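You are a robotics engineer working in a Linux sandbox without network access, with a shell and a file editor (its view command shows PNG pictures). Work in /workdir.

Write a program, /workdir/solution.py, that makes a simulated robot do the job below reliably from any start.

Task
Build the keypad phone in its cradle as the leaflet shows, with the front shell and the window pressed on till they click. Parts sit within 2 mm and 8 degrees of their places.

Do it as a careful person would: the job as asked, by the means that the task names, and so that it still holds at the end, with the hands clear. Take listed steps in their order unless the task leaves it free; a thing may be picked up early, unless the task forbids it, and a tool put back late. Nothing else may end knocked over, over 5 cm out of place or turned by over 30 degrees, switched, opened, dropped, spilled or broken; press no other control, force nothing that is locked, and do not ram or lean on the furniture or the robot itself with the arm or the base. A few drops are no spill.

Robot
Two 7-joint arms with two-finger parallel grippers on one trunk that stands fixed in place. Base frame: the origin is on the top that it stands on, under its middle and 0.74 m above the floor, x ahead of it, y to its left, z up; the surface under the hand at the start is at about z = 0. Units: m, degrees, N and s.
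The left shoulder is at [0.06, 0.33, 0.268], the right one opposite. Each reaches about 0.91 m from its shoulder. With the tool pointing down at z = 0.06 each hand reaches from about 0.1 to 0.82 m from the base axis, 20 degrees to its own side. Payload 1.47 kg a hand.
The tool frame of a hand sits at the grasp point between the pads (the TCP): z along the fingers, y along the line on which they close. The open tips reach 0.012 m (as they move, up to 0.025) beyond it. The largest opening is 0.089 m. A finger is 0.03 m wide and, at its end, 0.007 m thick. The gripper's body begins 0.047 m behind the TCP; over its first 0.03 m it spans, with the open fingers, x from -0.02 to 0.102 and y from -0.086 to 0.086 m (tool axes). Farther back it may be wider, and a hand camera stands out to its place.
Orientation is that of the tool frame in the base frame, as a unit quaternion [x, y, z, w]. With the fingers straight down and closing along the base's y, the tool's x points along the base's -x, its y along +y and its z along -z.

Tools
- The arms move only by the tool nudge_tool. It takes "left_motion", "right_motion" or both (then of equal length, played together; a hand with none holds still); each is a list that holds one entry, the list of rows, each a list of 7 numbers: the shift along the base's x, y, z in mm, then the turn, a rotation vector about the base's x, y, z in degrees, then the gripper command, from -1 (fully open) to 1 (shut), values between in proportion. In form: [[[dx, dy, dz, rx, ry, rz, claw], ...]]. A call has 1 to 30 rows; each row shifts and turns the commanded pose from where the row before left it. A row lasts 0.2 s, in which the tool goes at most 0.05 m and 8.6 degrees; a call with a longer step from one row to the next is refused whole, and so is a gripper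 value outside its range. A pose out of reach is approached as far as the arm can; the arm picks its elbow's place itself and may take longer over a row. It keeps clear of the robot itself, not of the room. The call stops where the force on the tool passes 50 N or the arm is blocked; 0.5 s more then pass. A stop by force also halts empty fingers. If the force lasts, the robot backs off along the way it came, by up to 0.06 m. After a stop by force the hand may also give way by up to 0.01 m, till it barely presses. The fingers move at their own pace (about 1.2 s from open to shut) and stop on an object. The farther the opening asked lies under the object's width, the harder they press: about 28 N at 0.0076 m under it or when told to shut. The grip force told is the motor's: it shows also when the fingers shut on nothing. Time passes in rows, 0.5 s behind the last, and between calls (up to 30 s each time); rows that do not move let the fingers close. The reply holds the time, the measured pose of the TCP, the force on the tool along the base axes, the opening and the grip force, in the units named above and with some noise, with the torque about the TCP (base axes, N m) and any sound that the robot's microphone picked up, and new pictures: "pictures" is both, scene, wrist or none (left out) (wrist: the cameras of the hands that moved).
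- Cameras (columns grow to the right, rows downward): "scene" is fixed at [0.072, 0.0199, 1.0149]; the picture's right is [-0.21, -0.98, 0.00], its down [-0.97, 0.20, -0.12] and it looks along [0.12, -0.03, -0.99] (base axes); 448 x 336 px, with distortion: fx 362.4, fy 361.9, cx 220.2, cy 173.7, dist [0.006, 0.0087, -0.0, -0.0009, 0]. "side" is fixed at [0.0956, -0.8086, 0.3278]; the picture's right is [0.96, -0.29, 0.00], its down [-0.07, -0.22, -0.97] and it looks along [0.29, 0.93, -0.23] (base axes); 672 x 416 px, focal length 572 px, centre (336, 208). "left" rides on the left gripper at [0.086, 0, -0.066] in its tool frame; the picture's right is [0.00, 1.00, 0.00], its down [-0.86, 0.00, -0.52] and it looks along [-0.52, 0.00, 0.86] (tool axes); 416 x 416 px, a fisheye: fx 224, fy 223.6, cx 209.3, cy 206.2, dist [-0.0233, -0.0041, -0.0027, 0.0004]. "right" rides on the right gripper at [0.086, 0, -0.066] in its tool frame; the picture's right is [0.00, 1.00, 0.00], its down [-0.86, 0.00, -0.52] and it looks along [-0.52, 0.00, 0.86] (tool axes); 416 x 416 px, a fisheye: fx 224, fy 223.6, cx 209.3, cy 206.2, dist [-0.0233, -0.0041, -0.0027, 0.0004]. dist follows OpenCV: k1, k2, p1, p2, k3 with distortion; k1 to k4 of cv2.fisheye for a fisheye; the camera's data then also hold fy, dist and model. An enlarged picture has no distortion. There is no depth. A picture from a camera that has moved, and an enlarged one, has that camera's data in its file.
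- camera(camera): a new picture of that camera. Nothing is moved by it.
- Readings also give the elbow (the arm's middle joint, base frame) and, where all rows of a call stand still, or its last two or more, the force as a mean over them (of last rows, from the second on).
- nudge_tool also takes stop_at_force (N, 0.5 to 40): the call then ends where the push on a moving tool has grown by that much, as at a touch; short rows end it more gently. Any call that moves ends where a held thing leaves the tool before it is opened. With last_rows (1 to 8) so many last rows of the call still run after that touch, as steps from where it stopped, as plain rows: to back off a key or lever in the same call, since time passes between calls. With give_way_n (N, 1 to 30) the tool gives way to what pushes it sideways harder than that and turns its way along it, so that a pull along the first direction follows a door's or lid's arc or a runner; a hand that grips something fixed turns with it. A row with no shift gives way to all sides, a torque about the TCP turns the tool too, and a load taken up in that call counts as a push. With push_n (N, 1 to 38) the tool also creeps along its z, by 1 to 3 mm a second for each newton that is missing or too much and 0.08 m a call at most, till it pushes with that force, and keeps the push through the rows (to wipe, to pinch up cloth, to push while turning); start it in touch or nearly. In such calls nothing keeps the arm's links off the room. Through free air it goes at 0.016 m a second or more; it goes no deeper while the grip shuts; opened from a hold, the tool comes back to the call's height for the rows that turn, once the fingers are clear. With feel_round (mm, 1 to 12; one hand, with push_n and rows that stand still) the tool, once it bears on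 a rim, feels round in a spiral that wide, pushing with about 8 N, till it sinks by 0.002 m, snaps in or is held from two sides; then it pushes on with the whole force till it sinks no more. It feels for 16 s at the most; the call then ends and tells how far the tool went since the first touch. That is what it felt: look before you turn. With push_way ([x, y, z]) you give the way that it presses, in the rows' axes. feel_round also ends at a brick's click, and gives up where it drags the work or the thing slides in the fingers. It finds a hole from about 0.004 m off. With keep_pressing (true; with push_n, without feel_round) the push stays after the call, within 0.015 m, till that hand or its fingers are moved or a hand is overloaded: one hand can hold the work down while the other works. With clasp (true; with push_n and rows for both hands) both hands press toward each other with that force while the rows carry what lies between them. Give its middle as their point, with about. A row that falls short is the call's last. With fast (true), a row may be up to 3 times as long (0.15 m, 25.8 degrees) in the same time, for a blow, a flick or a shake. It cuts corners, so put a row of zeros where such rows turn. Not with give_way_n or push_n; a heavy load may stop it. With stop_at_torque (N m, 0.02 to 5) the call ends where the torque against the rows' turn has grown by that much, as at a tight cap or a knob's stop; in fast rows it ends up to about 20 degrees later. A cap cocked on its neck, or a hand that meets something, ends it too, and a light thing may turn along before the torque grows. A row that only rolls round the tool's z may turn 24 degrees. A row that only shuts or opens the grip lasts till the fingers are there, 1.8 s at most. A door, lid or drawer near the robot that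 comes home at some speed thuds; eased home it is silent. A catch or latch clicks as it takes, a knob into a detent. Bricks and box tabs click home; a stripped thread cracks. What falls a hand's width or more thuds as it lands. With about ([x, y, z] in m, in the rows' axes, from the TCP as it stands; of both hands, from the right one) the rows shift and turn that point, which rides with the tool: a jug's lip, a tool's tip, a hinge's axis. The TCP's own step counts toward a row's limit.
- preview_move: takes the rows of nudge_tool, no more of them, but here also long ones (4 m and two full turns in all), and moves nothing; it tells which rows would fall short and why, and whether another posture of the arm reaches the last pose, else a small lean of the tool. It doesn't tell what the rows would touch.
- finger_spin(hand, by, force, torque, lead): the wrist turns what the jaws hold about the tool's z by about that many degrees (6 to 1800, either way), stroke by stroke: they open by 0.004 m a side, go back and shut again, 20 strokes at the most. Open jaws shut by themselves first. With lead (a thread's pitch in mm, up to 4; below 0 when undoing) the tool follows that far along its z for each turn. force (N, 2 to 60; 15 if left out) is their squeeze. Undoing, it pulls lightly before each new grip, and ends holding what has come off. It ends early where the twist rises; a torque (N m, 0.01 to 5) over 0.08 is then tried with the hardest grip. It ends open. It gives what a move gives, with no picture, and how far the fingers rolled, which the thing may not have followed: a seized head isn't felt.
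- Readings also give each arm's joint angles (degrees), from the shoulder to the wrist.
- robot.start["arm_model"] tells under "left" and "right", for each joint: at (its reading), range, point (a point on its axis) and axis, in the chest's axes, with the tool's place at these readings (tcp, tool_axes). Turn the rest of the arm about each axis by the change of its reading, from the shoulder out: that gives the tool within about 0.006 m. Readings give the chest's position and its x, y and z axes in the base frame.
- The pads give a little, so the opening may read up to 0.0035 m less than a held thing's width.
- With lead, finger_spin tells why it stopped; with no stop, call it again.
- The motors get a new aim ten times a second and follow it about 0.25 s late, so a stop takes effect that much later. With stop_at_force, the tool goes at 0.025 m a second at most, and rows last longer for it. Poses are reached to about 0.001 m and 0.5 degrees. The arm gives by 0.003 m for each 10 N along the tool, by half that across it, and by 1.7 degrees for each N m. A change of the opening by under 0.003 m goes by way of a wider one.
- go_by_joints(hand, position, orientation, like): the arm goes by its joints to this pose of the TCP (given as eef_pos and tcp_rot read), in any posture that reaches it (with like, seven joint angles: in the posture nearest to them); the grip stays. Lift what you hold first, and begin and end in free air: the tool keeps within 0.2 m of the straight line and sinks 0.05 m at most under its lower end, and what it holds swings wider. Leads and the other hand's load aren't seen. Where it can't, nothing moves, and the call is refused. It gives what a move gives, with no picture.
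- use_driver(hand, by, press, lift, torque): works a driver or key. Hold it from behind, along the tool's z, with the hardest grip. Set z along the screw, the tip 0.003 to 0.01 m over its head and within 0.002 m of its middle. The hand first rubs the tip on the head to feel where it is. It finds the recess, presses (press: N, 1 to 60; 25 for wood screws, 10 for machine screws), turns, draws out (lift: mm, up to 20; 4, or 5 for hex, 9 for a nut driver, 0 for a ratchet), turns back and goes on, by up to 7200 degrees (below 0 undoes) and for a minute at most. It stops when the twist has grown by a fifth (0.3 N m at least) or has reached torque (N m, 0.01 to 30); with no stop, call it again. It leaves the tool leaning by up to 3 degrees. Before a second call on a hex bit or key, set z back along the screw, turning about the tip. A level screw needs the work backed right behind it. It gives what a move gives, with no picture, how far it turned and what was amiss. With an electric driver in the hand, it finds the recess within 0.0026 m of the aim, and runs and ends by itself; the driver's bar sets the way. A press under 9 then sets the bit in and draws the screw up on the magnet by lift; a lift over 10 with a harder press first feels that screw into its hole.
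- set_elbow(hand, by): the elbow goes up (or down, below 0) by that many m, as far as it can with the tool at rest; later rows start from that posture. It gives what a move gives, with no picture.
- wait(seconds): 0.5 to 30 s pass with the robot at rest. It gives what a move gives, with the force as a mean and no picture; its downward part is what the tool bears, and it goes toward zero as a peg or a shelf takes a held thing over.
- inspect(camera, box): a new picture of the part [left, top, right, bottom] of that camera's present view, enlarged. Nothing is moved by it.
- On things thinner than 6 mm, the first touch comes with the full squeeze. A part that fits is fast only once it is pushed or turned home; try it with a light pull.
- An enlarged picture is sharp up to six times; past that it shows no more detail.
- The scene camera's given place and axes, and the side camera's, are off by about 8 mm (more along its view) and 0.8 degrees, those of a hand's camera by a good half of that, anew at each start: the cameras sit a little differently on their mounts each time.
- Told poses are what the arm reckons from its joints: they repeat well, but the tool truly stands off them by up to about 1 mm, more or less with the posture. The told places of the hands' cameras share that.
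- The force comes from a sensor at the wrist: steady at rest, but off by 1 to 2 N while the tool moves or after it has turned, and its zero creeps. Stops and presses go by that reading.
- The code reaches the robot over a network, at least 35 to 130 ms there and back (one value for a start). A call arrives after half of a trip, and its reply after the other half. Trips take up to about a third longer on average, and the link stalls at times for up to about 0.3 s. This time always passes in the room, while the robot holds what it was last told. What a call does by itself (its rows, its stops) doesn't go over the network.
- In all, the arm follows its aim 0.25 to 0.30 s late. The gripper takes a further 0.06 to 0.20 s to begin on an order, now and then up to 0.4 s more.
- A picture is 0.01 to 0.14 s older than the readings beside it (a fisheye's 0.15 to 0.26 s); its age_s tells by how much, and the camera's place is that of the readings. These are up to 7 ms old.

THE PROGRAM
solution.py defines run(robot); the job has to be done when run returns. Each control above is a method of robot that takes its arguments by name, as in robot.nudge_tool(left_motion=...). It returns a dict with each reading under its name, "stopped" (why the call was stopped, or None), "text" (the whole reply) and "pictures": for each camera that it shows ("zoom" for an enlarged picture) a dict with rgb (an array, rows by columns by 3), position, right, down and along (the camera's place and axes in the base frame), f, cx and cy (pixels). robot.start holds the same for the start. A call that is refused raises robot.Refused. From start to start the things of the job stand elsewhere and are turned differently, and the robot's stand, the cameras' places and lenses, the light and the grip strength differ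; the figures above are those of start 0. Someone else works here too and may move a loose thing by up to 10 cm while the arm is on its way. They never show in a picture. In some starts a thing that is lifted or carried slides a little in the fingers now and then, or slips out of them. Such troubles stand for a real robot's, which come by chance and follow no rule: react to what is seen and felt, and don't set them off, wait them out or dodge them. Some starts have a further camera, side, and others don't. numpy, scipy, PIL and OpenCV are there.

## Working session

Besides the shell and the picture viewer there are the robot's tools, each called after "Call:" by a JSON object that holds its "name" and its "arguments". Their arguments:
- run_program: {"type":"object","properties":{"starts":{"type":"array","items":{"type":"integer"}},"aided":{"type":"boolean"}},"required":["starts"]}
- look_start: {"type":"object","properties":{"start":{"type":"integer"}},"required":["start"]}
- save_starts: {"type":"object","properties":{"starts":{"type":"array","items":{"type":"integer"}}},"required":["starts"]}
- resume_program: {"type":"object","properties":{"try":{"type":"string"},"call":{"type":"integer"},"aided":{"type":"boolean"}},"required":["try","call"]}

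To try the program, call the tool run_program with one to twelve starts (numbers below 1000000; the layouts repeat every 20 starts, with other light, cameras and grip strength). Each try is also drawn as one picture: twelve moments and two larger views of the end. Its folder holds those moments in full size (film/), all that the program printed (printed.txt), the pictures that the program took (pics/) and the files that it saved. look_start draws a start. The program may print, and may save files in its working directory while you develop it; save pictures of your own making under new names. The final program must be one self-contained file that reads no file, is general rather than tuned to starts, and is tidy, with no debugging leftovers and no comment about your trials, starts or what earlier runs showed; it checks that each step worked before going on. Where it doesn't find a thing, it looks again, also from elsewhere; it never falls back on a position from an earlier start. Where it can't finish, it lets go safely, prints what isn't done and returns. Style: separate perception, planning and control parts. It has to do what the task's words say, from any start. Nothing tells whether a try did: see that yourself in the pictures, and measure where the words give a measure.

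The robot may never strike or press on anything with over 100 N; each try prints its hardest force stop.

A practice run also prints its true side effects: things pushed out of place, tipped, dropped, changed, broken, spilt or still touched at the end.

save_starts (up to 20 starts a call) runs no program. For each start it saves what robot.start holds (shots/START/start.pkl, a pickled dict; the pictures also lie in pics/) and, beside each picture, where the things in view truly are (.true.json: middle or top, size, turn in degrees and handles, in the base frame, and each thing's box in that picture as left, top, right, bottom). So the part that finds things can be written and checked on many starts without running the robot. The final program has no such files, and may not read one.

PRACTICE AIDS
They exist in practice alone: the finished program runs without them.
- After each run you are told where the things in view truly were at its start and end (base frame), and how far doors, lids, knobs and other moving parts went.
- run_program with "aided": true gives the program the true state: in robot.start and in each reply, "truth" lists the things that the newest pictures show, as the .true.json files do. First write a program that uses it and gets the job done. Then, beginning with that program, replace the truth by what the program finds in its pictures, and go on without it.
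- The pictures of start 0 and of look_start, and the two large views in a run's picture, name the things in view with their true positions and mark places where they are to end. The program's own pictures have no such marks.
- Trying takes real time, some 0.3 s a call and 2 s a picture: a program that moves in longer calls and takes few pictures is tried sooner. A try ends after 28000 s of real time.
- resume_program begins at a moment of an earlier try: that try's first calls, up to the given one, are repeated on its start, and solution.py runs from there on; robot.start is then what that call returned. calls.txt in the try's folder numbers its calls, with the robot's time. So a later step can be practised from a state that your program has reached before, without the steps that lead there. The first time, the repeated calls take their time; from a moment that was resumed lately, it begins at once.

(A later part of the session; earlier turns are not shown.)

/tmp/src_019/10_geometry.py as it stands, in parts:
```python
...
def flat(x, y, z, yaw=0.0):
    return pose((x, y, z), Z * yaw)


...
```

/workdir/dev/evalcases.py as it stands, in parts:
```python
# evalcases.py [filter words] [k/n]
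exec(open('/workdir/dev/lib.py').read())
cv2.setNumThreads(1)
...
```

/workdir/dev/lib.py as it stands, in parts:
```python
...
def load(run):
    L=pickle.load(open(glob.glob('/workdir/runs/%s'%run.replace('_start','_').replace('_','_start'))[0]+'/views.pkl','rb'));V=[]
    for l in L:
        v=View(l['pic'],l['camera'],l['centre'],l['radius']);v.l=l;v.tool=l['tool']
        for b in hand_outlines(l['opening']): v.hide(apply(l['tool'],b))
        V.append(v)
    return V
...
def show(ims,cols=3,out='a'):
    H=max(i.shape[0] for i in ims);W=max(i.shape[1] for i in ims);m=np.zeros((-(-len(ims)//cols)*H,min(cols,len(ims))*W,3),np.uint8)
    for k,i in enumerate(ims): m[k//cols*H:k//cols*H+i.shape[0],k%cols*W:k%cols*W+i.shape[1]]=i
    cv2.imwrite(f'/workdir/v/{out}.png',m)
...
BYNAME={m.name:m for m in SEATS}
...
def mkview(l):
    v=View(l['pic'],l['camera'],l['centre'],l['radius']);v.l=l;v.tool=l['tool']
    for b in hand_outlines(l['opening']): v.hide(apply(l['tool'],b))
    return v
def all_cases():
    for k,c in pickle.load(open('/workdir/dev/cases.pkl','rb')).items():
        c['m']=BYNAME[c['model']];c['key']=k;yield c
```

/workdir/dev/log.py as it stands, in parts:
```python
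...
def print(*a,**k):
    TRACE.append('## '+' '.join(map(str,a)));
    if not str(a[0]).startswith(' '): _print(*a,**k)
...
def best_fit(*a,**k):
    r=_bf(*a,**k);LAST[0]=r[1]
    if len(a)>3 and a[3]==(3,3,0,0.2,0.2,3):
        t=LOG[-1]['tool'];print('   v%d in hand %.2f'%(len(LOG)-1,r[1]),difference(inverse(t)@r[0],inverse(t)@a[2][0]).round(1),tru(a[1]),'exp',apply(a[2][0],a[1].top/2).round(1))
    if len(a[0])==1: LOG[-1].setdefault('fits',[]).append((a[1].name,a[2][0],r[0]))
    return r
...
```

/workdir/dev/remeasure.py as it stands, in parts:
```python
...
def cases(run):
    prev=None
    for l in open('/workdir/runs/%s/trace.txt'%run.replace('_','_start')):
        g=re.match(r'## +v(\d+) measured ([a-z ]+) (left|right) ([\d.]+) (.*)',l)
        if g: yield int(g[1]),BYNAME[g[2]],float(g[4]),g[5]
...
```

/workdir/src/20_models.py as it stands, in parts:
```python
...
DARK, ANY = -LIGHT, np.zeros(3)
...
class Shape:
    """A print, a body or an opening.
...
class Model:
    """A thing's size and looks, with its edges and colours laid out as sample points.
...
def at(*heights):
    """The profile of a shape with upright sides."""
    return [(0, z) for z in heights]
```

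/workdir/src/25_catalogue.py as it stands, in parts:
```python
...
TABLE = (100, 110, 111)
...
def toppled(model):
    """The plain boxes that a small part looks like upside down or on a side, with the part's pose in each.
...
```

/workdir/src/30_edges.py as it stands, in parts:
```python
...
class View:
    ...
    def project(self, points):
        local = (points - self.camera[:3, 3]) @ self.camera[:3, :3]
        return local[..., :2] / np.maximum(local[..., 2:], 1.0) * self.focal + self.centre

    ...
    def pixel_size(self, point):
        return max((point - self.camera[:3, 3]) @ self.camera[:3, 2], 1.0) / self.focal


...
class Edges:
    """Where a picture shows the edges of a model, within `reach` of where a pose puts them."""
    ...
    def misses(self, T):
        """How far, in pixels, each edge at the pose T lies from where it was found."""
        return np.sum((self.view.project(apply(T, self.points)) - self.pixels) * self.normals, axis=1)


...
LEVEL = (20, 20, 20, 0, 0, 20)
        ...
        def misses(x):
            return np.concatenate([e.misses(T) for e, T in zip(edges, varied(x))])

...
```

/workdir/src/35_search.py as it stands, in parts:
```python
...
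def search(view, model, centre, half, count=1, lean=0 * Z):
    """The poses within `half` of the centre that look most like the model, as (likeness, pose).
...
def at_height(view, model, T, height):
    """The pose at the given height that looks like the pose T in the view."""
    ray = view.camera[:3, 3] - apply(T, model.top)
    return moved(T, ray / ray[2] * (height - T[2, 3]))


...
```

```bash
cd /workdir; for s in 22 28 34; do grep -E "^##.*(plan|feel True|laid|roll)" runs/021_start$s/trace.txt | cut -c3-90 | tr -s ' ' | tr '\n' ';' | sed 's/laid down \([a-z]*\)[a-z ]*;/\1\n/g' | cut -c1-260; done | head -50; cat dev/t4.py | tail -32
```

```text
 feel True [0.1 0.5 4.4]; feel True [-0.2 -0.1 4.2]; plan left cost 0.0 w13 bite 4.2 drop 0.0 off -11 tilt 0 None 64.00126755749534; feel True [-0.2 0.1 1.3]; plan left cost 0.0 w9 bite 4.2 drop 0.0 off -10 tilt 0 None 72.94539590092285; feel True [-0.1 0.2 1.
 rolled camera module 72.94539590092285 [ 3. 3. -6.] TRUE 293,240,5 y-50 t90 pred yaw -; plan left cost 0.0 w9 bite 4.5 drop 0.0 off -12 tilt 0 None 60.0; feel True [0.8 0.2 3.9]; camera
 rolled camera module 60.0 [0. 6. 1.] TRUE 354,18,3 y-95 t180 pred yaw -95; plan left cost 0.0 w9 bite 4.2 drop 0.0 off -10 tilt 0 None 72.94539590092285; feel True [-0.3 -0.3 11.2]; camera
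 rolled camera module 72.94539590092285 [ 3. 2. -7.] TRUE 293,239,5 y-49 t90 pred yaw -; plan left cost 0.0 w9 bite 4.5 drop 0.0 off -12 tilt 0 None 60.0; feel True [ 0. -0. 3.7]; camera
 rolled camera module 60.0 [0. 5. 1.] TRUE 353,17,3 y85 t0 pred yaw -94; plan left cost 0.0 w22 bite 4.2 drop 0.0 off -8 tilt 0 None 75.0; feel True [ 0.2 -0.1 1.1]; feel True [0.6 0.2 2.9]; loudspeaker
 rolled loudspeaker 75.0 [ -4. -2. -11.] TRUE 254,1,7 y-62 t90 pred yaw 29; plan left cost 0.0 w22 bite 7.0 drop 0.0 off -12 tilt 0 None 60.0; feel True [ 0.2 -0.2 4.6]; loudspeaker
 rolled loudspeaker 60.0 [-6. -4. 0.] TRUE 298,242,3 y-151 t180 pred yaw 29; plan left cost 0.0 w22 bite 4.2 drop 0.0 off -8 tilt 0 None 75.0; feel True [ 0.3 -0.3 1.1]; feel True [-0.1 0.6 3.3]; loudspeaker
 rolled loudspeaker 75.0 [ 8. 3. -15.] TRUE 266,6,3 y-162 t180 pred yaw 29; plan left cost 0.0 w22 bite 4.2 drop 0.0 off -8 tilt 0 None 75.0; feel True [0.1 0.3 1.2]; feel True [0.6 0.7 3.1]; loudspeaker
 rolled loudspeaker 75.0 [ -8. 2. -15.] TRUE 142,-39,3 y16 t180 pred yaw -162; plan left cost 0.0 w22 bite 4.2 drop 0.0 off -11 tilt 0 None 66.46232220802561; feel True [-0.2 0.4 1. ]; feel True [-0.2 0.1 4.1]; antenna
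 rolled antenna block 66.46232220802561 [2. 4. 0.] TRUE 293,240,4 y143 t90 pred yaw -127; plan left cost 0.0 w22 bite 4.2 drop 0.0 off -12 tilt 0 None 60.0; feel True [ 0.5 -0.1 4.3]; antenna
 rolled antenna block 60.0 [3. 4. 1.] TRUE 213,79,3 y53 t180 pred yaw -127; plan left cost 0.0 w22 bite 4.2 drop 0.0 off -11 tilt 0 None 66.46232220802561; feel True [ 0.1 -0.6 1.2]; feel True [0.2 0.4 4. ]; antenna
 rolled antenna block 66.46232220802561 [3. 4. 1.] TRUE 294,241,4 y143 t90 pred yaw -127; plan left cost 0.0 w22 bite 4.2 drop 0.0 off -12 tilt 0 None 60.0; feel True [ 0.3 -0.3 4.4]; antenna
 rolled antenna block 60.0 [3. 4. 0.] TRUE 213,79,3 y-127 t0 pred yaw -127; plan left cost 0.0 w14 bite 3.7 drop 0.0 off -12 tilt 0 None 68.3099324740202; feel True [ 0.3 -0.3 1.9]; feel True [0.7 0.2 4.2]; earpiece
 rolled earpiece 68.3099324740202 [ 2. 3. -0.] TRUE 294,240,3 y-30 t90 pred yaw 60; plan left cost 0.0 w14 bite 4.2 drop 0.0 off -12 tilt 0 None 60.0; feel True [ 0.7 -0.1 4.4]; earpiece
 rolled earpiece 60.0 [ 3. -3. -1.] TRUE 233,20,2 y149 t0 pred yaw -211; plan left cost 0.0 w14 bite 3.7 drop 0.0 off -12 tilt 0 None 68.3099324740202; feel True [ 0.3 -0.4 1.8]; feel True [0.1 0.7 4.1]; earpiece
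 rolled earpiece 68.3099324740202 [ 2. 2. -0.] TRUE 294,240,3 y148 t90 pred yaw -122; plan left cost 0.0 w14 bite 4.2 drop 0.0 off -12 tilt 0 None 60.0; feel True [-0.1 -0. 4.6]; earpiece
 rolled earpiece 60.0 [1. 2. 2.] TRUE 232,18,4 y58 t150 pred yaw -122; plan left cost 10.0 w38 bite 4.2 drop 0.0 off 0 tilt 0 None ; feel True [0.3 0.2 4.1]; display
 plan left cost 24.5 w38 bite 1.7 drop 0.0 off 0 tilt 0 None ; feel True [0. 0.1 0.9]; plan left cost 25.0 w44 bite 1.7 drop 0.0 off 0 tilt 0 None ; feel True [ 0.3 -0.5 0.9]; plan left cost 10.0 w42 bite 4.2 drop 0.0 off 0 tilt 0 None ; feel True [0. 0.7 3.6]
 plan left cost 31.5 w42 bite 0.7 drop 0.0 off 0 tilt 0 None ; feel True [-0.2 -0.2 1. ]; plan left cost 31.5 w42 bite 0.7 drop 0.0 off 0 tilt 0 None ; feel True [ 0. -0.3 0.8]; plan left cost 10.0 w35 bite 4.2 drop 0.0 off 0 tilt 0 None ; feel True [-0.2 0.4 
 plan left cost 10.5 w35 bite 3.7 drop 0.0 off -0 tilt 0 None ; feel True [ 0.6 -0.4 1.1]; feel True [-0.2 0.1 3.8]; display
 plan left cost 10.5 w35 bite 3.7 drop 0.0 off -0 tilt 0 None ; feel True [-0. -0. 0.9]; feel True [-0.1 0.2 4. ]; display
 feel True [ 0.4 -0.1 4.9]; feel True [0.3 0.5 4.6]; plan left cost 0.0 w13 bite 4.2 drop 0.0 off -11 tilt 0 None 64.00126755749534; feel True [ 0.2 -0.1 2. ]; feel True [-0.1 -0.2 4.1]; vibration
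 rolled vibration motor 64.00126755749534 [-5. 1. 0.] TRUE 214,120,3 y-90 t90 pred yaw; plan left cost 0.0 w13 bite 4.2 drop 0.0 off -12 tilt 0 None 60.0; feel True [ 0.1 -0.4 4.5]; vibration
 rolled vibration motor 60.0 [-3. 1. 2.] TRUE 217,120,5 y-90 t150 pred yaw 0; plan left cost 0.0 w13 bite 4.2 drop 0.0 off -11 tilt 0 None 64.00126755749534; feel True [ 0.1 -0.3 1.9]; feel True [ 0.1 -0.2 3.8]; vibration
 rolled vibration motor 64.00126755749534 [-5. 1. 0.] TRUE 214,120,3 y-88 t90 pred yaw; plan left cost 0.0 w13 bite 4.2 drop 0.0 off -12 tilt 0 None 60.0; feel True [0.4 0.3 0.5]; feel True [-0.1 -0.7 3.8]; vibration
 rolled vibration motor 60.0 [-5. 1. 1.] TRUE 215,120,3 y-89 t0 pred yaw 2; plan left cost 0.0 w9 bite 4.2 drop 0.0 off -10 tilt 0 None 72.94539590092285; feel True [ 0.5 -0.2 2.1]; feel True [ 0.1 0. 11. ]; camera
 rolled camera module 72.94539590092285 [ 2. -16. -8.] TRUE 376,148,3 y99 t180 pred ya; plan left cost 0.0 w9 bite 4.2 drop 0.0 off -10 tilt 0 None 72.94539590092285; feel True [-0.1 0.5 2. ]; feel True [-0.2 0. 10.9]; camera
 rolled camera module 72.94539590092285 [ 2. 3. -6.] TRUE 373,159,5 y-37 t90 pred yaw -; plan left cost 0.0 w9 bite 4.5 drop 0.0 off -12 tilt 0 None 60.0; feel True [-0.2 0.2 3.2]; camera
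 rolled camera module 60.0 [1. 4. 2.] TRUE 371,117,3 y53 t0 pred yaw -126; plan left cost 0.0 w9 bite 4.2 drop 0.0 off -10 tilt 0 None 72.94539590092285; feel True [0.4 0.1 1.8]; feel True [ 0.1 0.3 11. ]; camera
 rolled camera module 72.94539590092285 [ 8. 12. -9.] TRUE 380,168,3 y-124 t180 pred yaw; plan left cost 0.0 w22 bite 4.2 drop 0.0 off -8 tilt 0 None 75.0; feel True [-0.2 0.1 1.4]; feel True [ 0.4 -0.2 3. ]; loudspeaker
 rolled loudspeaker 75.0 [ -9. -3. -15.] TRUE 362,213,3 y25 t0 pred yaw 46; plan left cost 0.0 w22 bite 4.2 drop 0.0 off -8 tilt 0 None 75.0; plan right cost 0.0 w22 bite 4.2 drop 0.0 off -11 tilt 0 None 66.46232220802561; feel True [0.1 0.3 1.4]; feel True [ 
 rolled antenna block 66.46232220802561 [ 1. -4. 1.] TRUE 373,120,4 y27 t90 pred yaw -2; plan right cost 0.0 w22 bite 4.2 drop 0.0 off -12 tilt 0 None 60.0; feel True [-0.5 -0.2 3.8]; antenna
 rolled antenna block 60.0 [ 2. -5. 1.] TRUE 372,121,3 y-63 t180 pred yaw -243; plan right cost 0.0 w22 bite 4.2 drop 0.0 off -11 tilt 0 None 66.46232220802561; feel True [-0.3 0.2 4.3]; antenna
 rolled antenna block 66.46232220802561 [ 2. -6. 0.] TRUE 373,119,4 y27 t90 pred yaw -2; plan right cost 0.0 w22 bite 4.2 drop 0.0 off -12 tilt 0 None 60.0; feel True [ 0.3 -0.1 4.5]; antenna
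 rolled antenna block 60.0 [ 2. -5. 0.] TRUE 373,121,3 y117 t0 pred yaw -243; plan right cost 0.0 w14 bite 3.7 drop 0.0 off -12 tilt 0 None 68.3099324740202; feel True [0. 0.3 3.9]; earpiece
 rolled earpiece 68.3099324740202 [-3. 1. 0.] TRUE 214,80,3 y-109 t90 pred yaw -19; plan right cost 0.0 w14 bite 4.2 drop 0.0 off -12 tilt 0 None 60.0; feel True [0.2 0.8 0.5]; feel True [-0.3 0.3 4.6]; earpiece
 rolled earpiece 60.0 [ 1. -2. 2.] TRUE 212,163,4 y-63 t150 pred yaw -244; plan right cost 0.0 w14 bite 3.7 drop 0.0 off -12 tilt 0 None 68.3099324740202; feel True [-0.2 0.2 2. ]; feel True [0.3 0. 4.2]; earpiece
 rolled earpiece 68.3099324740202 [-4. 1. 0.] TRUE 213,80,3 y-110 t90 pred yaw -19; plan right cost 0.0 w14 bite 4.2 drop 0.0 off -12 tilt 0 None 60.0; feel True [ 0.7 -0.3 4.8]; earpiece
 rolled earpiece 60.0 [ 1. -4. -1.] TRUE 213,161,2 y115 t0 pred yaw -244; plan right cost 10.0 w38 bite 4.2 drop 0.0 off 0 tilt 0 None ; feel True [0. 0.1 4.5]; display
 plan right cost 24.5 w38 bite 1.7 drop 0.0 off 0 tilt 0 None ; feel True [0.1 0.1 1.3]; plan right cost 25.0 w44 bite 1.7 drop 0.0 off 0 tilt 0 None ; feel True [ 0.4 -0. 1. ]; plan left cost 10.0 w42 bite 4.2 drop 0.0 off 0 tilt 0 None ; feel True [0. 0.2 4.
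 plan left cost 31.5 w42 bite 0.7 drop 0.0 off 0 tilt 0 None ; plan left cost 31.5 w42 bite 0.7 drop 0.0 off 0 tilt 0 None ; feel True [0.1 0.4 1.6]; plan left cost 10.0 w35 bite 4.2 drop 0.0 off -0 tilt 0 None ; feel True [ 0.4 0.3 10. ]; display
 plan left cost 10.1 w35 bite 4.2 drop 0.0 off -0 tilt 10 None ; feel True [-0.1 -0.3 4.5]; plan left cost 10.6 w41 bite 4.2 drop 0.0 off -0 tilt 10 None ; feel True [ 0.1 -0.1 5.1]; display
 feel True [ 0.3 -0.5 4.3]; feel True [0. 0.4 4.2]; plan right cost 0.0 w13 bite 4.2 drop 0.0 off -11 tilt 0 None 64.00126755749534; feel True [-0. 0.3 0.8]; feel True [ 0.2 -0.1 5.1]; vibration
 rolled vibration motor 64.00126755749534 [ 3. -3. -1.] TRUE 213,20,3 y44 t90 pred yaw -; plan right cost 0.0 w13 bite 4.2 drop 0.0 off -12 tilt 0 None 60.0; feel True [0.1 0.2 4. ]; vibration
 rolled vibration motor 60.0 [0. 5. 1.] TRUE 213,19,3 y-1 t0 pred yaw -91; plan right cost 0.0 w13 bite 4.2 drop 0.0 off -11 tilt 0 None 64.00126755749534; feel True [ 0.1 -0.2 1.1]; feel True [0.5 0.5 4. ]; vibration
 rolled vibration motor 64.00126755749534 [-0. 4. 0.] TRUE 213,20,3 y-2 t90 pred yaw -; plan right cost 0.0 w13 bite 4.2 drop 0.0 off -12 tilt 0 None 60.0; feel True [-0. 0.1 4.1]; vibration
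 rolled vibration motor 60.0 [0. 3. 2.] TRUE 213,17,4 y-2 t150 pred yaw -92; plan right cost 0.0 w9 bite 4.2 drop 0.0 off -10 tilt 0 None 72.94539590092285; feel True [ 0.2 -0.3 10.9]; camera
 rolled camera module 72.94539590092285 [152. 175. -3.] TRUE 368,151,8 y1 t0 pred yaw -; plan left cost 0.0 w22 bite 4.2 drop 0.0 off -8 tilt 0 None 75.0; feel True [0.9 0.2 1.4];
    for step in (bench.clear_hands, bench.find_cradle, bench.find_leaflet): b.persist(step)
    for hand in bench.by_ease(bench.cradle[:3, 3]): b.persist(bench.calibrate, hand)
    b.persist(bench.survey)
    def true(m):
        o=TRUTH[TN.get(m.name,m.name)];return 1000*np.array(o['centre']),o
    def topple(m,times,end=False):
        boxes=list(toppled(m));b.find(m)
        up=boxes[0];T=bench.lying.pop(m)@turn(Z,90*(m.size[0]>m.size[1]))
        box=up
        for k in range(times):
            bench.lying[box]=T
            hand,g=b.plan(box)
            if not g.roll: bench.lying[m]=bench.lying.pop(box);print('cannot roll',m.name);return
            held=b.pick(hand,box,g);goal=b.free_spot(hand,box,g,held)
            b.lay_down(hand,box,g,held,goal);T=bench.lying.pop(box)
            yaw=np.degrees(np.arctan2(*(goal@held)[1::-1,1]))-90
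            bench.look(T[:3,3],25,slant=-12);c,o=true(m)
            print('rolled',m.name,g.roll,(c-T[:3,3]).round(),tru(m),'pred yaw %.0f'%yaw)
            bench.lying[m]=flat(*c[:2],0);bench.measure(m,bench.lying[m])
            if k+1<times:
                box=boxes[1] if 60<o['tilt']<120 else up;T=flat(*c[:2],0,yaw);bench.lying.pop(m)
    def attempt(f,*a):
        try: f(*a)
        except Mishap as e: print('FAILED',e);b.let_go()
    def on_table(m):
        b.find(m);hand,g=b.plan(m);held=b.pick(hand,m,g);print('picked',m.name,tru(m));b.lay_down(hand,m,g,held,b.free_spot(hand,m,g,held))
    for m in SEATS:
        if m.is_small:
            attempt(topple,m,4)
            for box in toppled(m): bench.lying.pop(box,None)
    for m in (WINDOW,MAIN_BOARD,DISPLAY):
        for _ in range(3): attempt(on_table,m)
```

```bash
cd /workdir && cat > /tmp/a.py <<'E'
exec(open('/workdir/dev/lib.py').read())
ims=[]
for c in all_cases():
    if c['there'] and c['true']['tilt']>60 and len(c['views'])>1:
        for l in c['views'][:2]:
            v=mkview(l);p=v.project(1000*np.array(c['true']['centre']));s=17/v.pixel_size(v.target)
            im=cv2.getRectSubPix(l['pic']['rgb'][...,::-1].copy(),(int(2*s),int(2*s)),tuple(map(float,p)));im=cv2.resize(im,(150,150),interpolation=cv2.INTER_AREA)
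            cv2.putText(im,'%s:%d t%d'%(c['key'][0][1:],c['key'][1],c['true']['tilt']),(2,11),0,.38,(0,255,255));ims.append(im)
print(len(ims));show(ims,10)
E
python3 /tmp/a.py
```

```text
56
```

View /workdir/v/a.png

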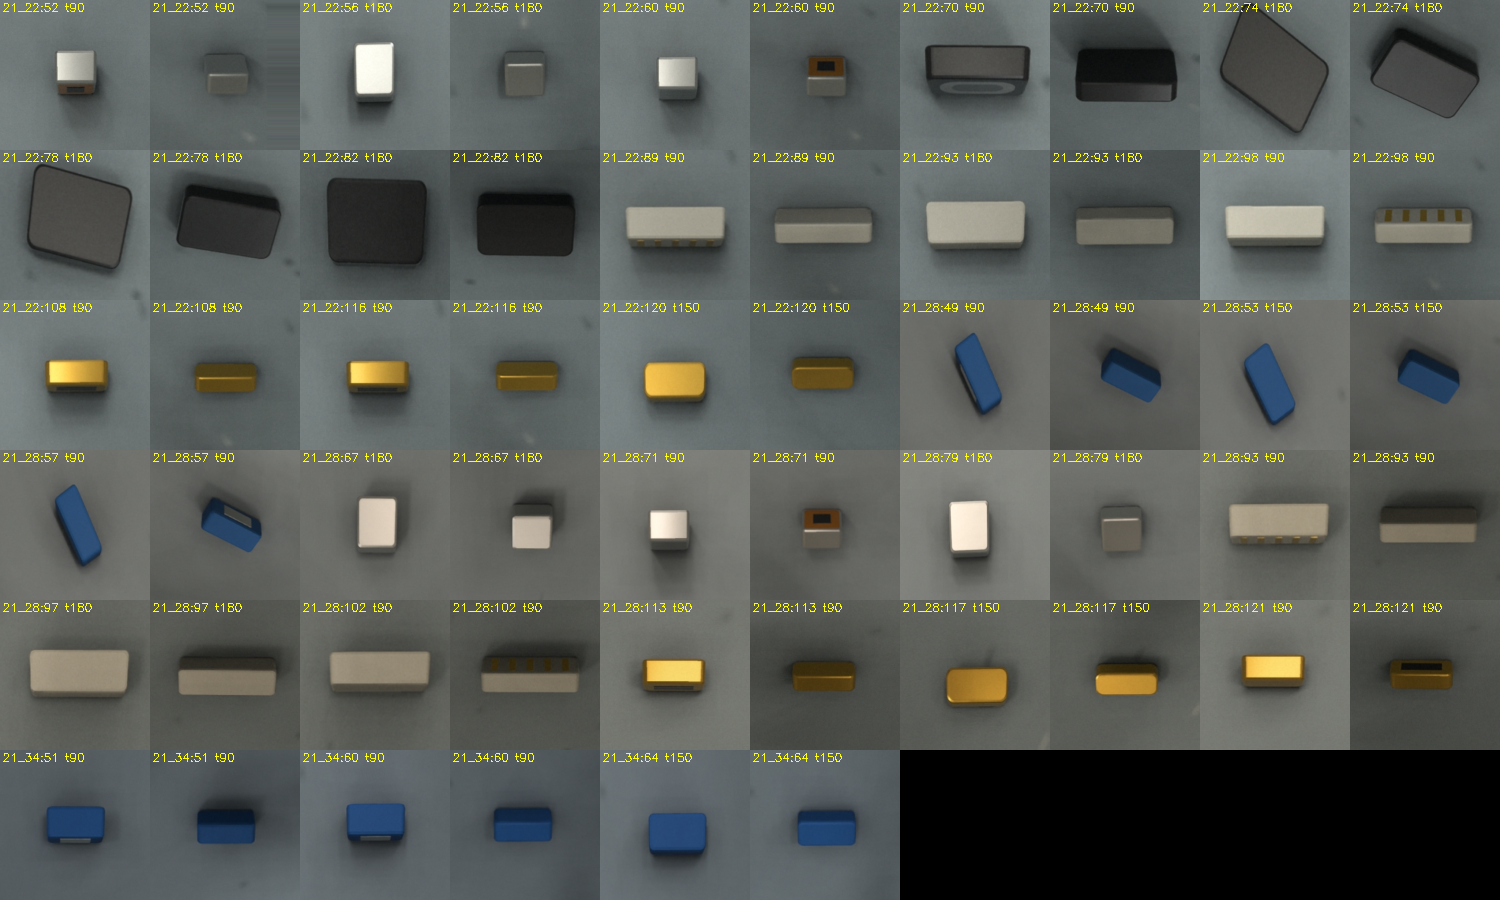

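```bash
cd /workdir && cat > /tmp/fix.py <<'E'
exec(open('/workdir/dev/lib.py').read())
C=pickle.load(open('/workdir/dev/cases.pkl','rb'))
for k,c in list(C.items()):
    m=BYNAME[c['model']];o=c['true']
    if k[0].startswith('021'):
        if not c['there'] or k==('021_34',70): del C[k];continue
        if 140<o['tilt']<160:
            o=c['true']=dict(o);o['tilt']=180;o['centre']=[*(c['views'][1]['centre'][:2]/1000),m.size[2]/2000]
pickle.dump(C,open('/workdir/dev/cases.pkl','wb'))
E
python3 /tmp/fix.py; cat > /tmp/a.py <<'E'
exec(open('/workdir/dev/lib.py').read())
cv2.setNumThreads(1)
def boxes(model,inset,inner,rad):
    out=[]
    for b in toppled(model):
        size=b.size;r=model.shapes[0].radius if b.symmetry==180 and rad else 0.7
        sh=[Shape((0, 0), size[:2] + 6, 0, at(0), TABLE),Shape((0, 0), size[:2]-2*inset, r, at(size[2]-inset, inset), model.shapes[0].colour, ANY)]
        if inner: sh.append(Shape((0, 0), size[:2]-2*inset, r, at(size[2]-inset), None, ANY))
        out.append(Model('b',size,sh,symmetry=180))
    return out
cs=[c for c in all_cases() if c['there'] and c['true']['tilt']>60 or c['key'] in [('018_37',85),('018_38',112),('019_39',77),('018_37',145),('019_27',88),('019_36',57),('019_39',91)]]
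for c in cs[int(sys.argv[1])::2]:
    m=c['m'];V=[mkview(l) for l in c['views']][:2];near=V[0].target-m.top;line='%s:%d %s t%d n%d'%(*c['key'],m.name[:5],c['true']['tilt'] if c['there'] else -1,len(V))
    for inset,inner in ((0,0),(0.15,0),(0.15,1)):
        res=[]
        for b in boxes(m,inset,inner,1):
            g=search(V[0],b,near,14+m.radius/5,3)
            T,_=best_fit(V,b,[at_height(V[0],b,r,h) for _,r in g for h in range(0,24,3)],LEVEL,1.6)
            T,s=best_fit(V,b,[T],LEVEL,0.8);res.append('%.2f@%.0f'%(s,T[2,3]))
        line+=' | '+' '.join(res)
    print(line,flush=True)
E
python3 /tmp/a.py 0 > /tmp/o0 & python3 /tmp/a.py 1 > /tmp/o1; wait; sort /tmp/o0 /tmp/o1
```

```text
018_37:145 louds t-1 n1 | 0.75@53 0.77@16 0.69@-9 | 0.73@51 0.82@8 0.68@0 | 0.72@54 0.70@28 0.66@32
018_37:85 louds t-1 n1 | 0.42@13 0.68@6 0.73@-4 | 0.44@12 0.67@13 0.63@3 | 0.38@5 0.57@15 0.21@6
018_38:112 anten t-1 n1 | 0.60@7 0.65@23 0.75@-5 | 0.66@16 0.64@16 0.67@-10 | 0.58@16 0.53@17 0.72@35
019_27:88 anten t-1 n1 | 0.88@30 0.74@27 0.50@3 | 0.86@35 0.85@62 0.68@6 | 0.82@36 0.83@63 0.60@19
019_36:57 vibra t-1 n2 | 0.62@-8 0.69@25 0.66@18 | 0.74@4 0.68@31 0.61@26 | 0.65@1 0.63@31 0.63@30
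019_39:162 louds t90 n1 | 0.57@6 0.58@17 0.71@25 | 0.57@8 0.64@4 0.70@30 | 0.57@8 0.72@-8 0.66@30
019_39:223 louds t90 n1 | 0.65@7 0.66@-11 0.73@25 | 0.64@9 0.60@-5 0.65@8 | 0.63@9 0.76@-6 0.63@25
019_39:254 louds t90 n1 | 0.45@4 0.85@-6 0.73@0 | 0.46@7 0.88@-2 0.73@3 | 0.47@7 0.72@1 0.80@-3
019_39:287 louds t90 n1 | 0.42@25 0.84@-6 0.76@11 | 0.43@8 0.88@-2 0.72@15 | 0.47@7 0.83@5 0.72@11
019_39:64 louds t90 n1 | 0.31@8 0.37@12 0.71@11 | 0.49@25 0.56@3 0.70@19 | 0.37@26 0.62@-7 0.74@17
019_39:75 louds t90 n1 | 0.38@12 0.76@-6 0.82@7 | 0.38@5 0.86@-1 0.83@-1 | 0.37@6 0.76@4 0.86@-3
019_39:77 louds t-1 n2 | 0.54@6 0.61@8 0.48@18 | 0.49@1 0.51@10 0.57@13 | 0.41@-0 0.52@16 0.52@13
019_39:91 louds t-1 n2 | 0.54@21 0.71@16 0.62@15 | 0.51@18 0.76@12 0.61@18 | 0.53@10 0.65@16 0.60@18
021_22:108 earpi t90 n2 | 0.67@0 0.92@0 0.64@2 | 0.81@1 0.79@1 0.62@7 | 0.71@1 0.90@1 0.65@7
021_22:116 earpi t90 n2 | 0.81@-0 1.00@-0 0.58@6 | 0.78@0 0.87@0 0.52@20 | 0.72@0 0.96@0 0.60@14
021_22:120 earpi t180 n2 | 0.88@-0 0.77@2 0.64@24 | 0.76@0 0.56@9 0.53@17 | 0.76@0 0.56@0 0.51@17
021_22:52 camer t90 n2 | 0.54@5 0.84@0 | 0.50@11 0.12@13 | 0.52@6 0.18@7
021_22:56 camer t180 n2 | 0.76@-0 0.22@6 | 0.86@0 0.19@14 | 0.86@0 0.17@20
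021_22:60 camer t90 n2 | 0.60@4 0.80@0 | 0.68@4 0.98@-0 | 0.60@5 0.66@0
021_22:70 louds t90 n2 | 0.48@6 0.43@6 0.58@9 | 0.51@3 0.51@6 0.63@9 | 0.45@4 0.50@1 0.49@9
021_22:74 louds t180 n2 | 0.88@0 0.64@2 0.58@15 | 0.68@1 0.64@2 0.58@15 | 0.65@3 0.51@2 0.51@15
021_22:78 louds t180 n2 | 0.75@0 0.48@0 0.37@-2 | 0.79@0 0.66@1 0.39@-2 | 0.83@0 0.57@1 0.37@21
021_22:82 louds t180 n2 | 0.92@0 0.49@0 0.61@13 | 0.80@1 0.50@1 0.60@13 | 0.81@1 0.50@1 0.52@18
021_22:89 anten t90 n2 | 0.60@2 0.98@0 0.57@15 | 0.69@2 0.77@0 0.56@17 | 0.64@2 0.74@0 0.72@20
021_22:93 anten t180 n2 | 0.97@1 0.76@4 0.60@7 | 0.90@1 0.72@11 0.54@7 | 0.94@1 0.63@1 0.62@23
021_22:98 anten t90 n2 | 0.58@2 0.97@0 0.63@10 | 0.65@2 0.72@1 0.55@19 | 0.53@2 0.66@1 0.67@19
021_28:102 anten t90 n2 | 0.83@1 0.99@1 0.43@14 | 0.85@1 0.68@11 0.46@14 | 0.78@1 0.66@1 0.57@20
021_28:113 earpi t90 n2 | 0.70@-0 0.80@0 0.55@-2 | 0.69@0 0.96@0 0.57@-2 | 0.64@0 0.89@0 0.50@7
021_28:117 earpi t180 n2 | 0.82@0 0.70@0 0.64@21 | 0.93@1 0.61@18 0.46@7 | 0.87@1 0.54@1 0.37@12
021_28:121 earpi t90 n2 | 0.67@0 0.78@0 0.62@-1 | 0.79@0 0.75@1 0.50@2 | 0.68@0 0.78@1 0.60@22
021_28:49 vibra t90 n2 | 0.93@1 0.84@0 0.58@-2 | 0.86@1 0.62@-0 0.54@-2 | 0.68@1 0.60@0 0.44@3
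021_28:53 vibra t180 n2 | 0.82@0 0.51@2 0.61@-2 | 0.76@3 0.57@0 0.62@2 | 0.76@1 0.34@0 0.48@1
021_28:57 vibra t90 n2 | 0.98@0 0.64@4 0.54@-2 | 0.85@1 0.70@-1 0.53@-2 | 0.61@1 0.51@31 0.44@3
021_28:67 camer t180 n2 | 0.62@4 0.29@15 | 0.89@1 0.36@11 | 0.83@1 0.31@11
021_28:71 camer t90 n2 | 0.46@7 0.85@0 | 0.61@3 0.85@0 | 0.48@3 0.80@1
021_28:79 camer t180 n2 | 0.94@0 0.53@-1 | 0.75@1 0.38@7 | 0.75@1 0.61@-51
021_28:93 anten t90 n2 | 0.84@0 0.90@0 0.55@2 | 0.83@1 0.73@1 0.53@2 | 0.71@1 0.70@6 0.62@19
021_28:97 anten t180 n2 | 0.95@1 0.66@4 0.54@7 | 0.85@1 0.68@11 0.57@18 | 0.91@1 0.59@1 0.56@23
021_34:51 vibra t90 n2 | 0.92@0 1.00@0 0.42@9 | 0.78@1 0.64@1 0.41@-2 | 0.69@1 0.49@-5 0.54@-6
021_34:60 vibra t90 n2 | 0.77@0 0.41@4 0.46@9 | 0.85@1 0.43@-2 0.43@3 | 0.76@0 0.32@-0 0.37@9
021_34:64 vibra t180 n2 | 0.79@-1 0.46@-0 0.44@10 | 0.51@2 0.80@1 0.39@23 | 0.62@-1 0.72@1 0.37@23
```

```bash
cd /workdir && cat > /tmp/a.py <<'E'
exec(open('/workdir/dev/lib.py').read())
cv2.setNumThreads(1)
def edge_support(views, model, poses):
    edges = [Edges(view, model, T, 0.45) for view, T in zip(views, poses)]
    hits = sum(np.sum(np.sqrt(e.weights)*np.exp(-(e.misses(T)*e.scale/0.6)**2)) for e, T in zip(edges, poses))
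    return hits / max(sum(e.in_view.sum() for e in edges), 0.3 * len(model.rims))
def boxes(model,inset,inner,rad):
    out=[]
    for b in toppled(model):
        size=b.size;r=model.shapes[0].radius if b.symmetry==180 and rad else 0.7
        sh=[Shape((0, 0), size[:2] + 6, 0, at(0), TABLE),Shape((0, 0), size[:2]-2*inset, r, at(size[2]-inset, inset), model.shapes[0].colour, ANY)]
        if inner: sh.append(Shape((0, 0), size[:2]-2*inset, r, at(size[2]-inset), None, ANY))
        out.append(Model('b',size,sh,symmetry=180))
    return out
cs=[c for c in all_cases() if c['there'] and c['true']['tilt']>60 or c['key'] in [('018_37',85),('018_38',112),('019_39',77),('018_37',145),('019_27',88),('019_36',57),('019_39',91)]]
for c in cs[int(sys.argv[1])::2]:
    m=c['m'];V=[mkview(l) for l in c['views']][:2];near=V[0].target-m.top;line='%s:%d %s t%d n%d'%(*c['key'],m.name[:5],c['true']['tilt'] if c['there'] else -1,len(V))
    for inset,inner in ((0.05,0),(0.1,1)):
        res=[]
        for b in boxes(m,inset,inner,1):
            g=search(V[0],b,near,14+m.radius/5,3)
            G=[at_height(V[0],b,r,0)@flat(x,y,0,a) for _,r in g for x in np.arange(-3,3.1,.6) for y in (-1.4,-.7,0,.7,1.4) for a in (-6,0,6)]
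            G=sorted(G,key=lambda T:-edge_support(V,b,[T,T]))[:3]
            T,s=best_fit(V,b,G,LEVEL,0.5);res.append('%.2f@%.0f e%.1f'%(s,T[2,3],min(9,np.linalg.norm(T[:2,3]-1000*np.array(c['true']['centre'][:2])))))
        line+=' | '+' '.join(res)
    print(line,flush=True)
E
time (python3 /tmp/a.py 0 > /tmp/o0 & python3 /tmp/a.py 1 > /tmp/o1; wait); sort /tmp/o0 /tmp/o1
```

```text
018_37:145 louds t-1 n1 | 0.65@24 e9.0 0.74@4 e9.0 0.69@-3 e9.0 | 0.53@20 e9.0 0.59@6 e9.0 0.59@-0 e9.0
018_37:85 louds t-1 n1 | 0.46@-1 e9.0 0.64@-3 e9.0 0.50@-2 e9.0 | 0.46@1 e9.0 0.62@-2 e9.0 0.42@4 e9.0
018_38:112 anten t-1 n1 | 0.69@10 e9.0 0.67@-2 e9.0 0.67@-1 e9.0 | 0.66@11 e9.0 0.62@4 e9.0 0.63@13 e9.0
019_27:88 anten t-1 n1 | 0.70@6 e9.0 0.58@-2 e9.0 0.70@5 e9.0 | 0.53@-5 e9.0 0.57@3 e9.0 0.61@3 e9.0
019_36:57 vibra t-1 n2 | 0.63@-2 e9.0 0.47@7 e9.0 0.47@12 e9.0 | 0.62@-1 e9.0 0.45@6 e9.0 0.41@10 e9.0
019_39:162 louds t90 n1 | 0.64@0 e1.4 0.64@-1 e3.8 0.53@1 e9.0 | 0.65@1 e1.6 0.63@-6 e2.6 0.57@-0 e7.1
019_39:223 louds t90 n1 | 0.64@1 e1.5 0.57@2 e4.7 0.59@3 e8.6 | 0.64@2 e1.8 0.72@-4 e3.0 0.52@1 e8.4
019_39:254 louds t90 n1 | 0.58@-0 e2.1 0.93@-5 e1.1 0.66@4 e5.5 | 0.60@1 e2.5 0.93@-1 e0.5 0.80@-5 e2.8
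019_39:287 louds t90 n1 | 0.57@0 e2.5 0.93@2 e1.7 0.69@3 e3.4 | 0.58@1 e2.7 0.93@-1 e0.7 0.77@5 e3.9
019_39:64 louds t90 n1 | 0.32@1 e2.1 0.62@-1 e0.2 0.66@-1 e5.1 | 0.37@-5 e4.1 0.57@-1 e0.5 0.78@-5 e4.1
019_39:75 louds t90 n1 | 0.46@-3 e2.3 0.92@-4 e0.6 0.69@-1 e3.2 | 0.46@-2 e2.3 0.93@-2 e0.2 0.82@-5 e2.7
019_39:77 louds t-1 n2 | 0.47@1 e9.0 0.58@1 e9.0 0.52@0 e9.0 | 0.40@-1 e9.0 0.49@0 e9.0 0.45@0 e9.0
019_39:91 louds t-1 n2 | 0.46@-0 e9.0 0.63@-0 e9.0 0.63@0 e9.0 | 0.46@0 e9.0 0.56@-0 e9.0 0.53@-0 e9.0
021_22:108 earpi t90 n2 | 0.86@0 e1.0 0.96@1 e0.4 0.47@0 e3.9 | 0.80@0 e0.9 0.96@1 e0.4 0.46@-1 e3.8
021_22:116 earpi t90 n2 | 0.88@-0 e1.0 0.98@-0 e0.6 0.43@-0 e3.1 | 0.82@-0 e0.9 0.96@0 e0.5 0.44@-1 e4.7
021_22:120 earpi t180 n2 | 0.93@0 e0.3 0.81@0 e0.7 0.46@0 e4.7 | 0.93@0 e0.4 0.63@0 e0.7 0.41@0 e4.7
021_22:52 camer t90 n2 | 0.52@-0 e4.0 0.12@-0 e9.0 | 0.58@1 e1.6 0.12@1 e9.0
021_22:56 camer t180 n2 | 0.86@-0 e0.2 0.18@-0 e9.0 | 0.89@0 e0.1 0.13@-0 e9.0
021_22:60 camer t90 n2 | 0.58@-0 e3.2 0.92@-0 e0.9 | 0.58@0 e1.3 0.93@-0 e0.9
021_22:70 louds t90 n2 | 0.60@-0 e2.0 0.90@0 e0.5 0.36@0 e4.1 | 0.61@0 e1.7 0.46@0 e4.8 0.41@0 e3.4
021_22:74 louds t180 n2 | 0.89@0 e0.2 0.65@1 e1.9 0.41@-0 e7.5 | 0.90@0 e0.3 0.54@1 e1.9 0.35@1 e6.3
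021_22:78 louds t180 n2 | 0.92@-0 e0.7 0.65@0 e2.8 0.41@0 e8.0 | 0.93@0 e0.7 0.59@0 e2.8 0.37@1 e9.0
021_22:82 louds t180 n2 | 0.94@0 e0.2 0.52@0 e2.0 0.30@0 e3.3 | 0.93@1 e0.2 0.55@0 e2.2 0.32@0 e9.0
021_22:89 anten t90 n2 | 0.87@0 e0.8 0.96@0 e0.4 0.40@0 e0.5 | 0.82@0 e0.7 0.92@0 e0.3 0.36@-1 e7.2
021_22:93 anten t180 n2 | 0.99@1 e0.2 0.87@0 e0.4 0.48@-1 e7.0 | 0.99@1 e0.2 0.71@1 e0.3 0.40@-1 e7.0
021_22:98 anten t90 n2 | 0.91@0 e0.7 0.96@0 e0.3 0.49@0 e4.6 | 0.83@1 e0.6 0.92@0 e0.3 0.42@0 e7.1
021_28:102 anten t90 n2 | 0.84@1 e1.1 0.91@1 e1.1 0.41@0 e5.6 | 0.80@1 e1.1 0.88@1 e1.1 0.40@1 e7.4
021_28:113 earpi t90 n2 | 0.84@0 e0.9 0.95@0 e0.4 0.43@0 e3.1 | 0.79@0 e0.8 0.91@0 e0.4 0.39@-0 e4.0
021_28:117 earpi t180 n2 | 0.93@0 e0.5 0.82@0 e0.6 0.58@1 e3.4 | 0.90@1 e0.4 0.66@1 e0.4 0.36@2 e5.7
021_28:121 earpi t90 n2 | 0.86@0 e0.6 0.94@0 e0.7 0.49@-1 e4.3 | 0.84@0 e0.7 0.91@0 e0.7 0.48@-1 e3.5
021_28:49 vibra t90 n2 | 0.96@1 e1.1 0.94@1 e1.3 0.38@0 e2.9 | 0.85@1 e1.1 0.91@1 e1.2 0.43@-0 e2.6
021_28:53 vibra t180 n2 | 0.94@1 e1.5 0.65@1 e1.7 0.57@2 e2.4 | 0.90@1 e1.3 0.62@1 e1.7 0.49@1 e2.6
021_28:57 vibra t90 n2 | 0.96@0 e1.2 0.92@0 e1.3 0.47@-0 e1.5 | 0.87@0 e1.4 0.91@0 e1.3 0.43@-0 e2.5
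021_28:67 camer t180 n2 | 0.85@0 e1.2 0.40@-1 e1.1 | 0.86@1 e1.2 0.40@-1 e2.9
021_28:71 camer t90 n2 | 0.52@1 e3.1 0.86@0 e1.4 | 0.56@0 e1.1 0.89@0 e1.4
021_28:79 camer t180 n2 | 0.94@1 e1.3 0.51@-1 e2.0 | 0.90@1 e1.3 0.49@-1 e1.9
021_28:93 anten t90 n2 | 0.84@1 e0.8 0.90@1 e0.7 0.32@0 e0.8 | 0.79@1 e0.8 0.89@1 e0.8 0.36@-1 e7.5
021_28:97 anten t180 n2 | 0.94@1 e0.7 0.72@1 e0.7 0.45@0 e6.3 | 0.97@1 e0.7 0.58@-1 e1.1 0.37@0 e6.1
021_34:51 vibra t90 n2 | 0.88@0 e0.5 0.91@0 e0.2 0.27@0 e3.8 | 0.85@0 e0.4 0.89@1 e0.1 0.35@-0 e4.2
021_34:60 vibra t90 n2 | 0.89@0 e0.2 0.93@0 e0.4 0.30@0 e3.7 | 0.84@0 e0.3 0.90@0 e0.5 0.35@-1 e4.0
021_34:64 vibra t180 n2 | 0.91@0 e1.7 0.80@1 e2.0 0.42@-2 e3.9 | 0.92@1 e1.7 0.70@1 e2.1 0.37@-0 e4.0
real	0m39.126s
user	1m13.487s
sys	0m0.347s
```

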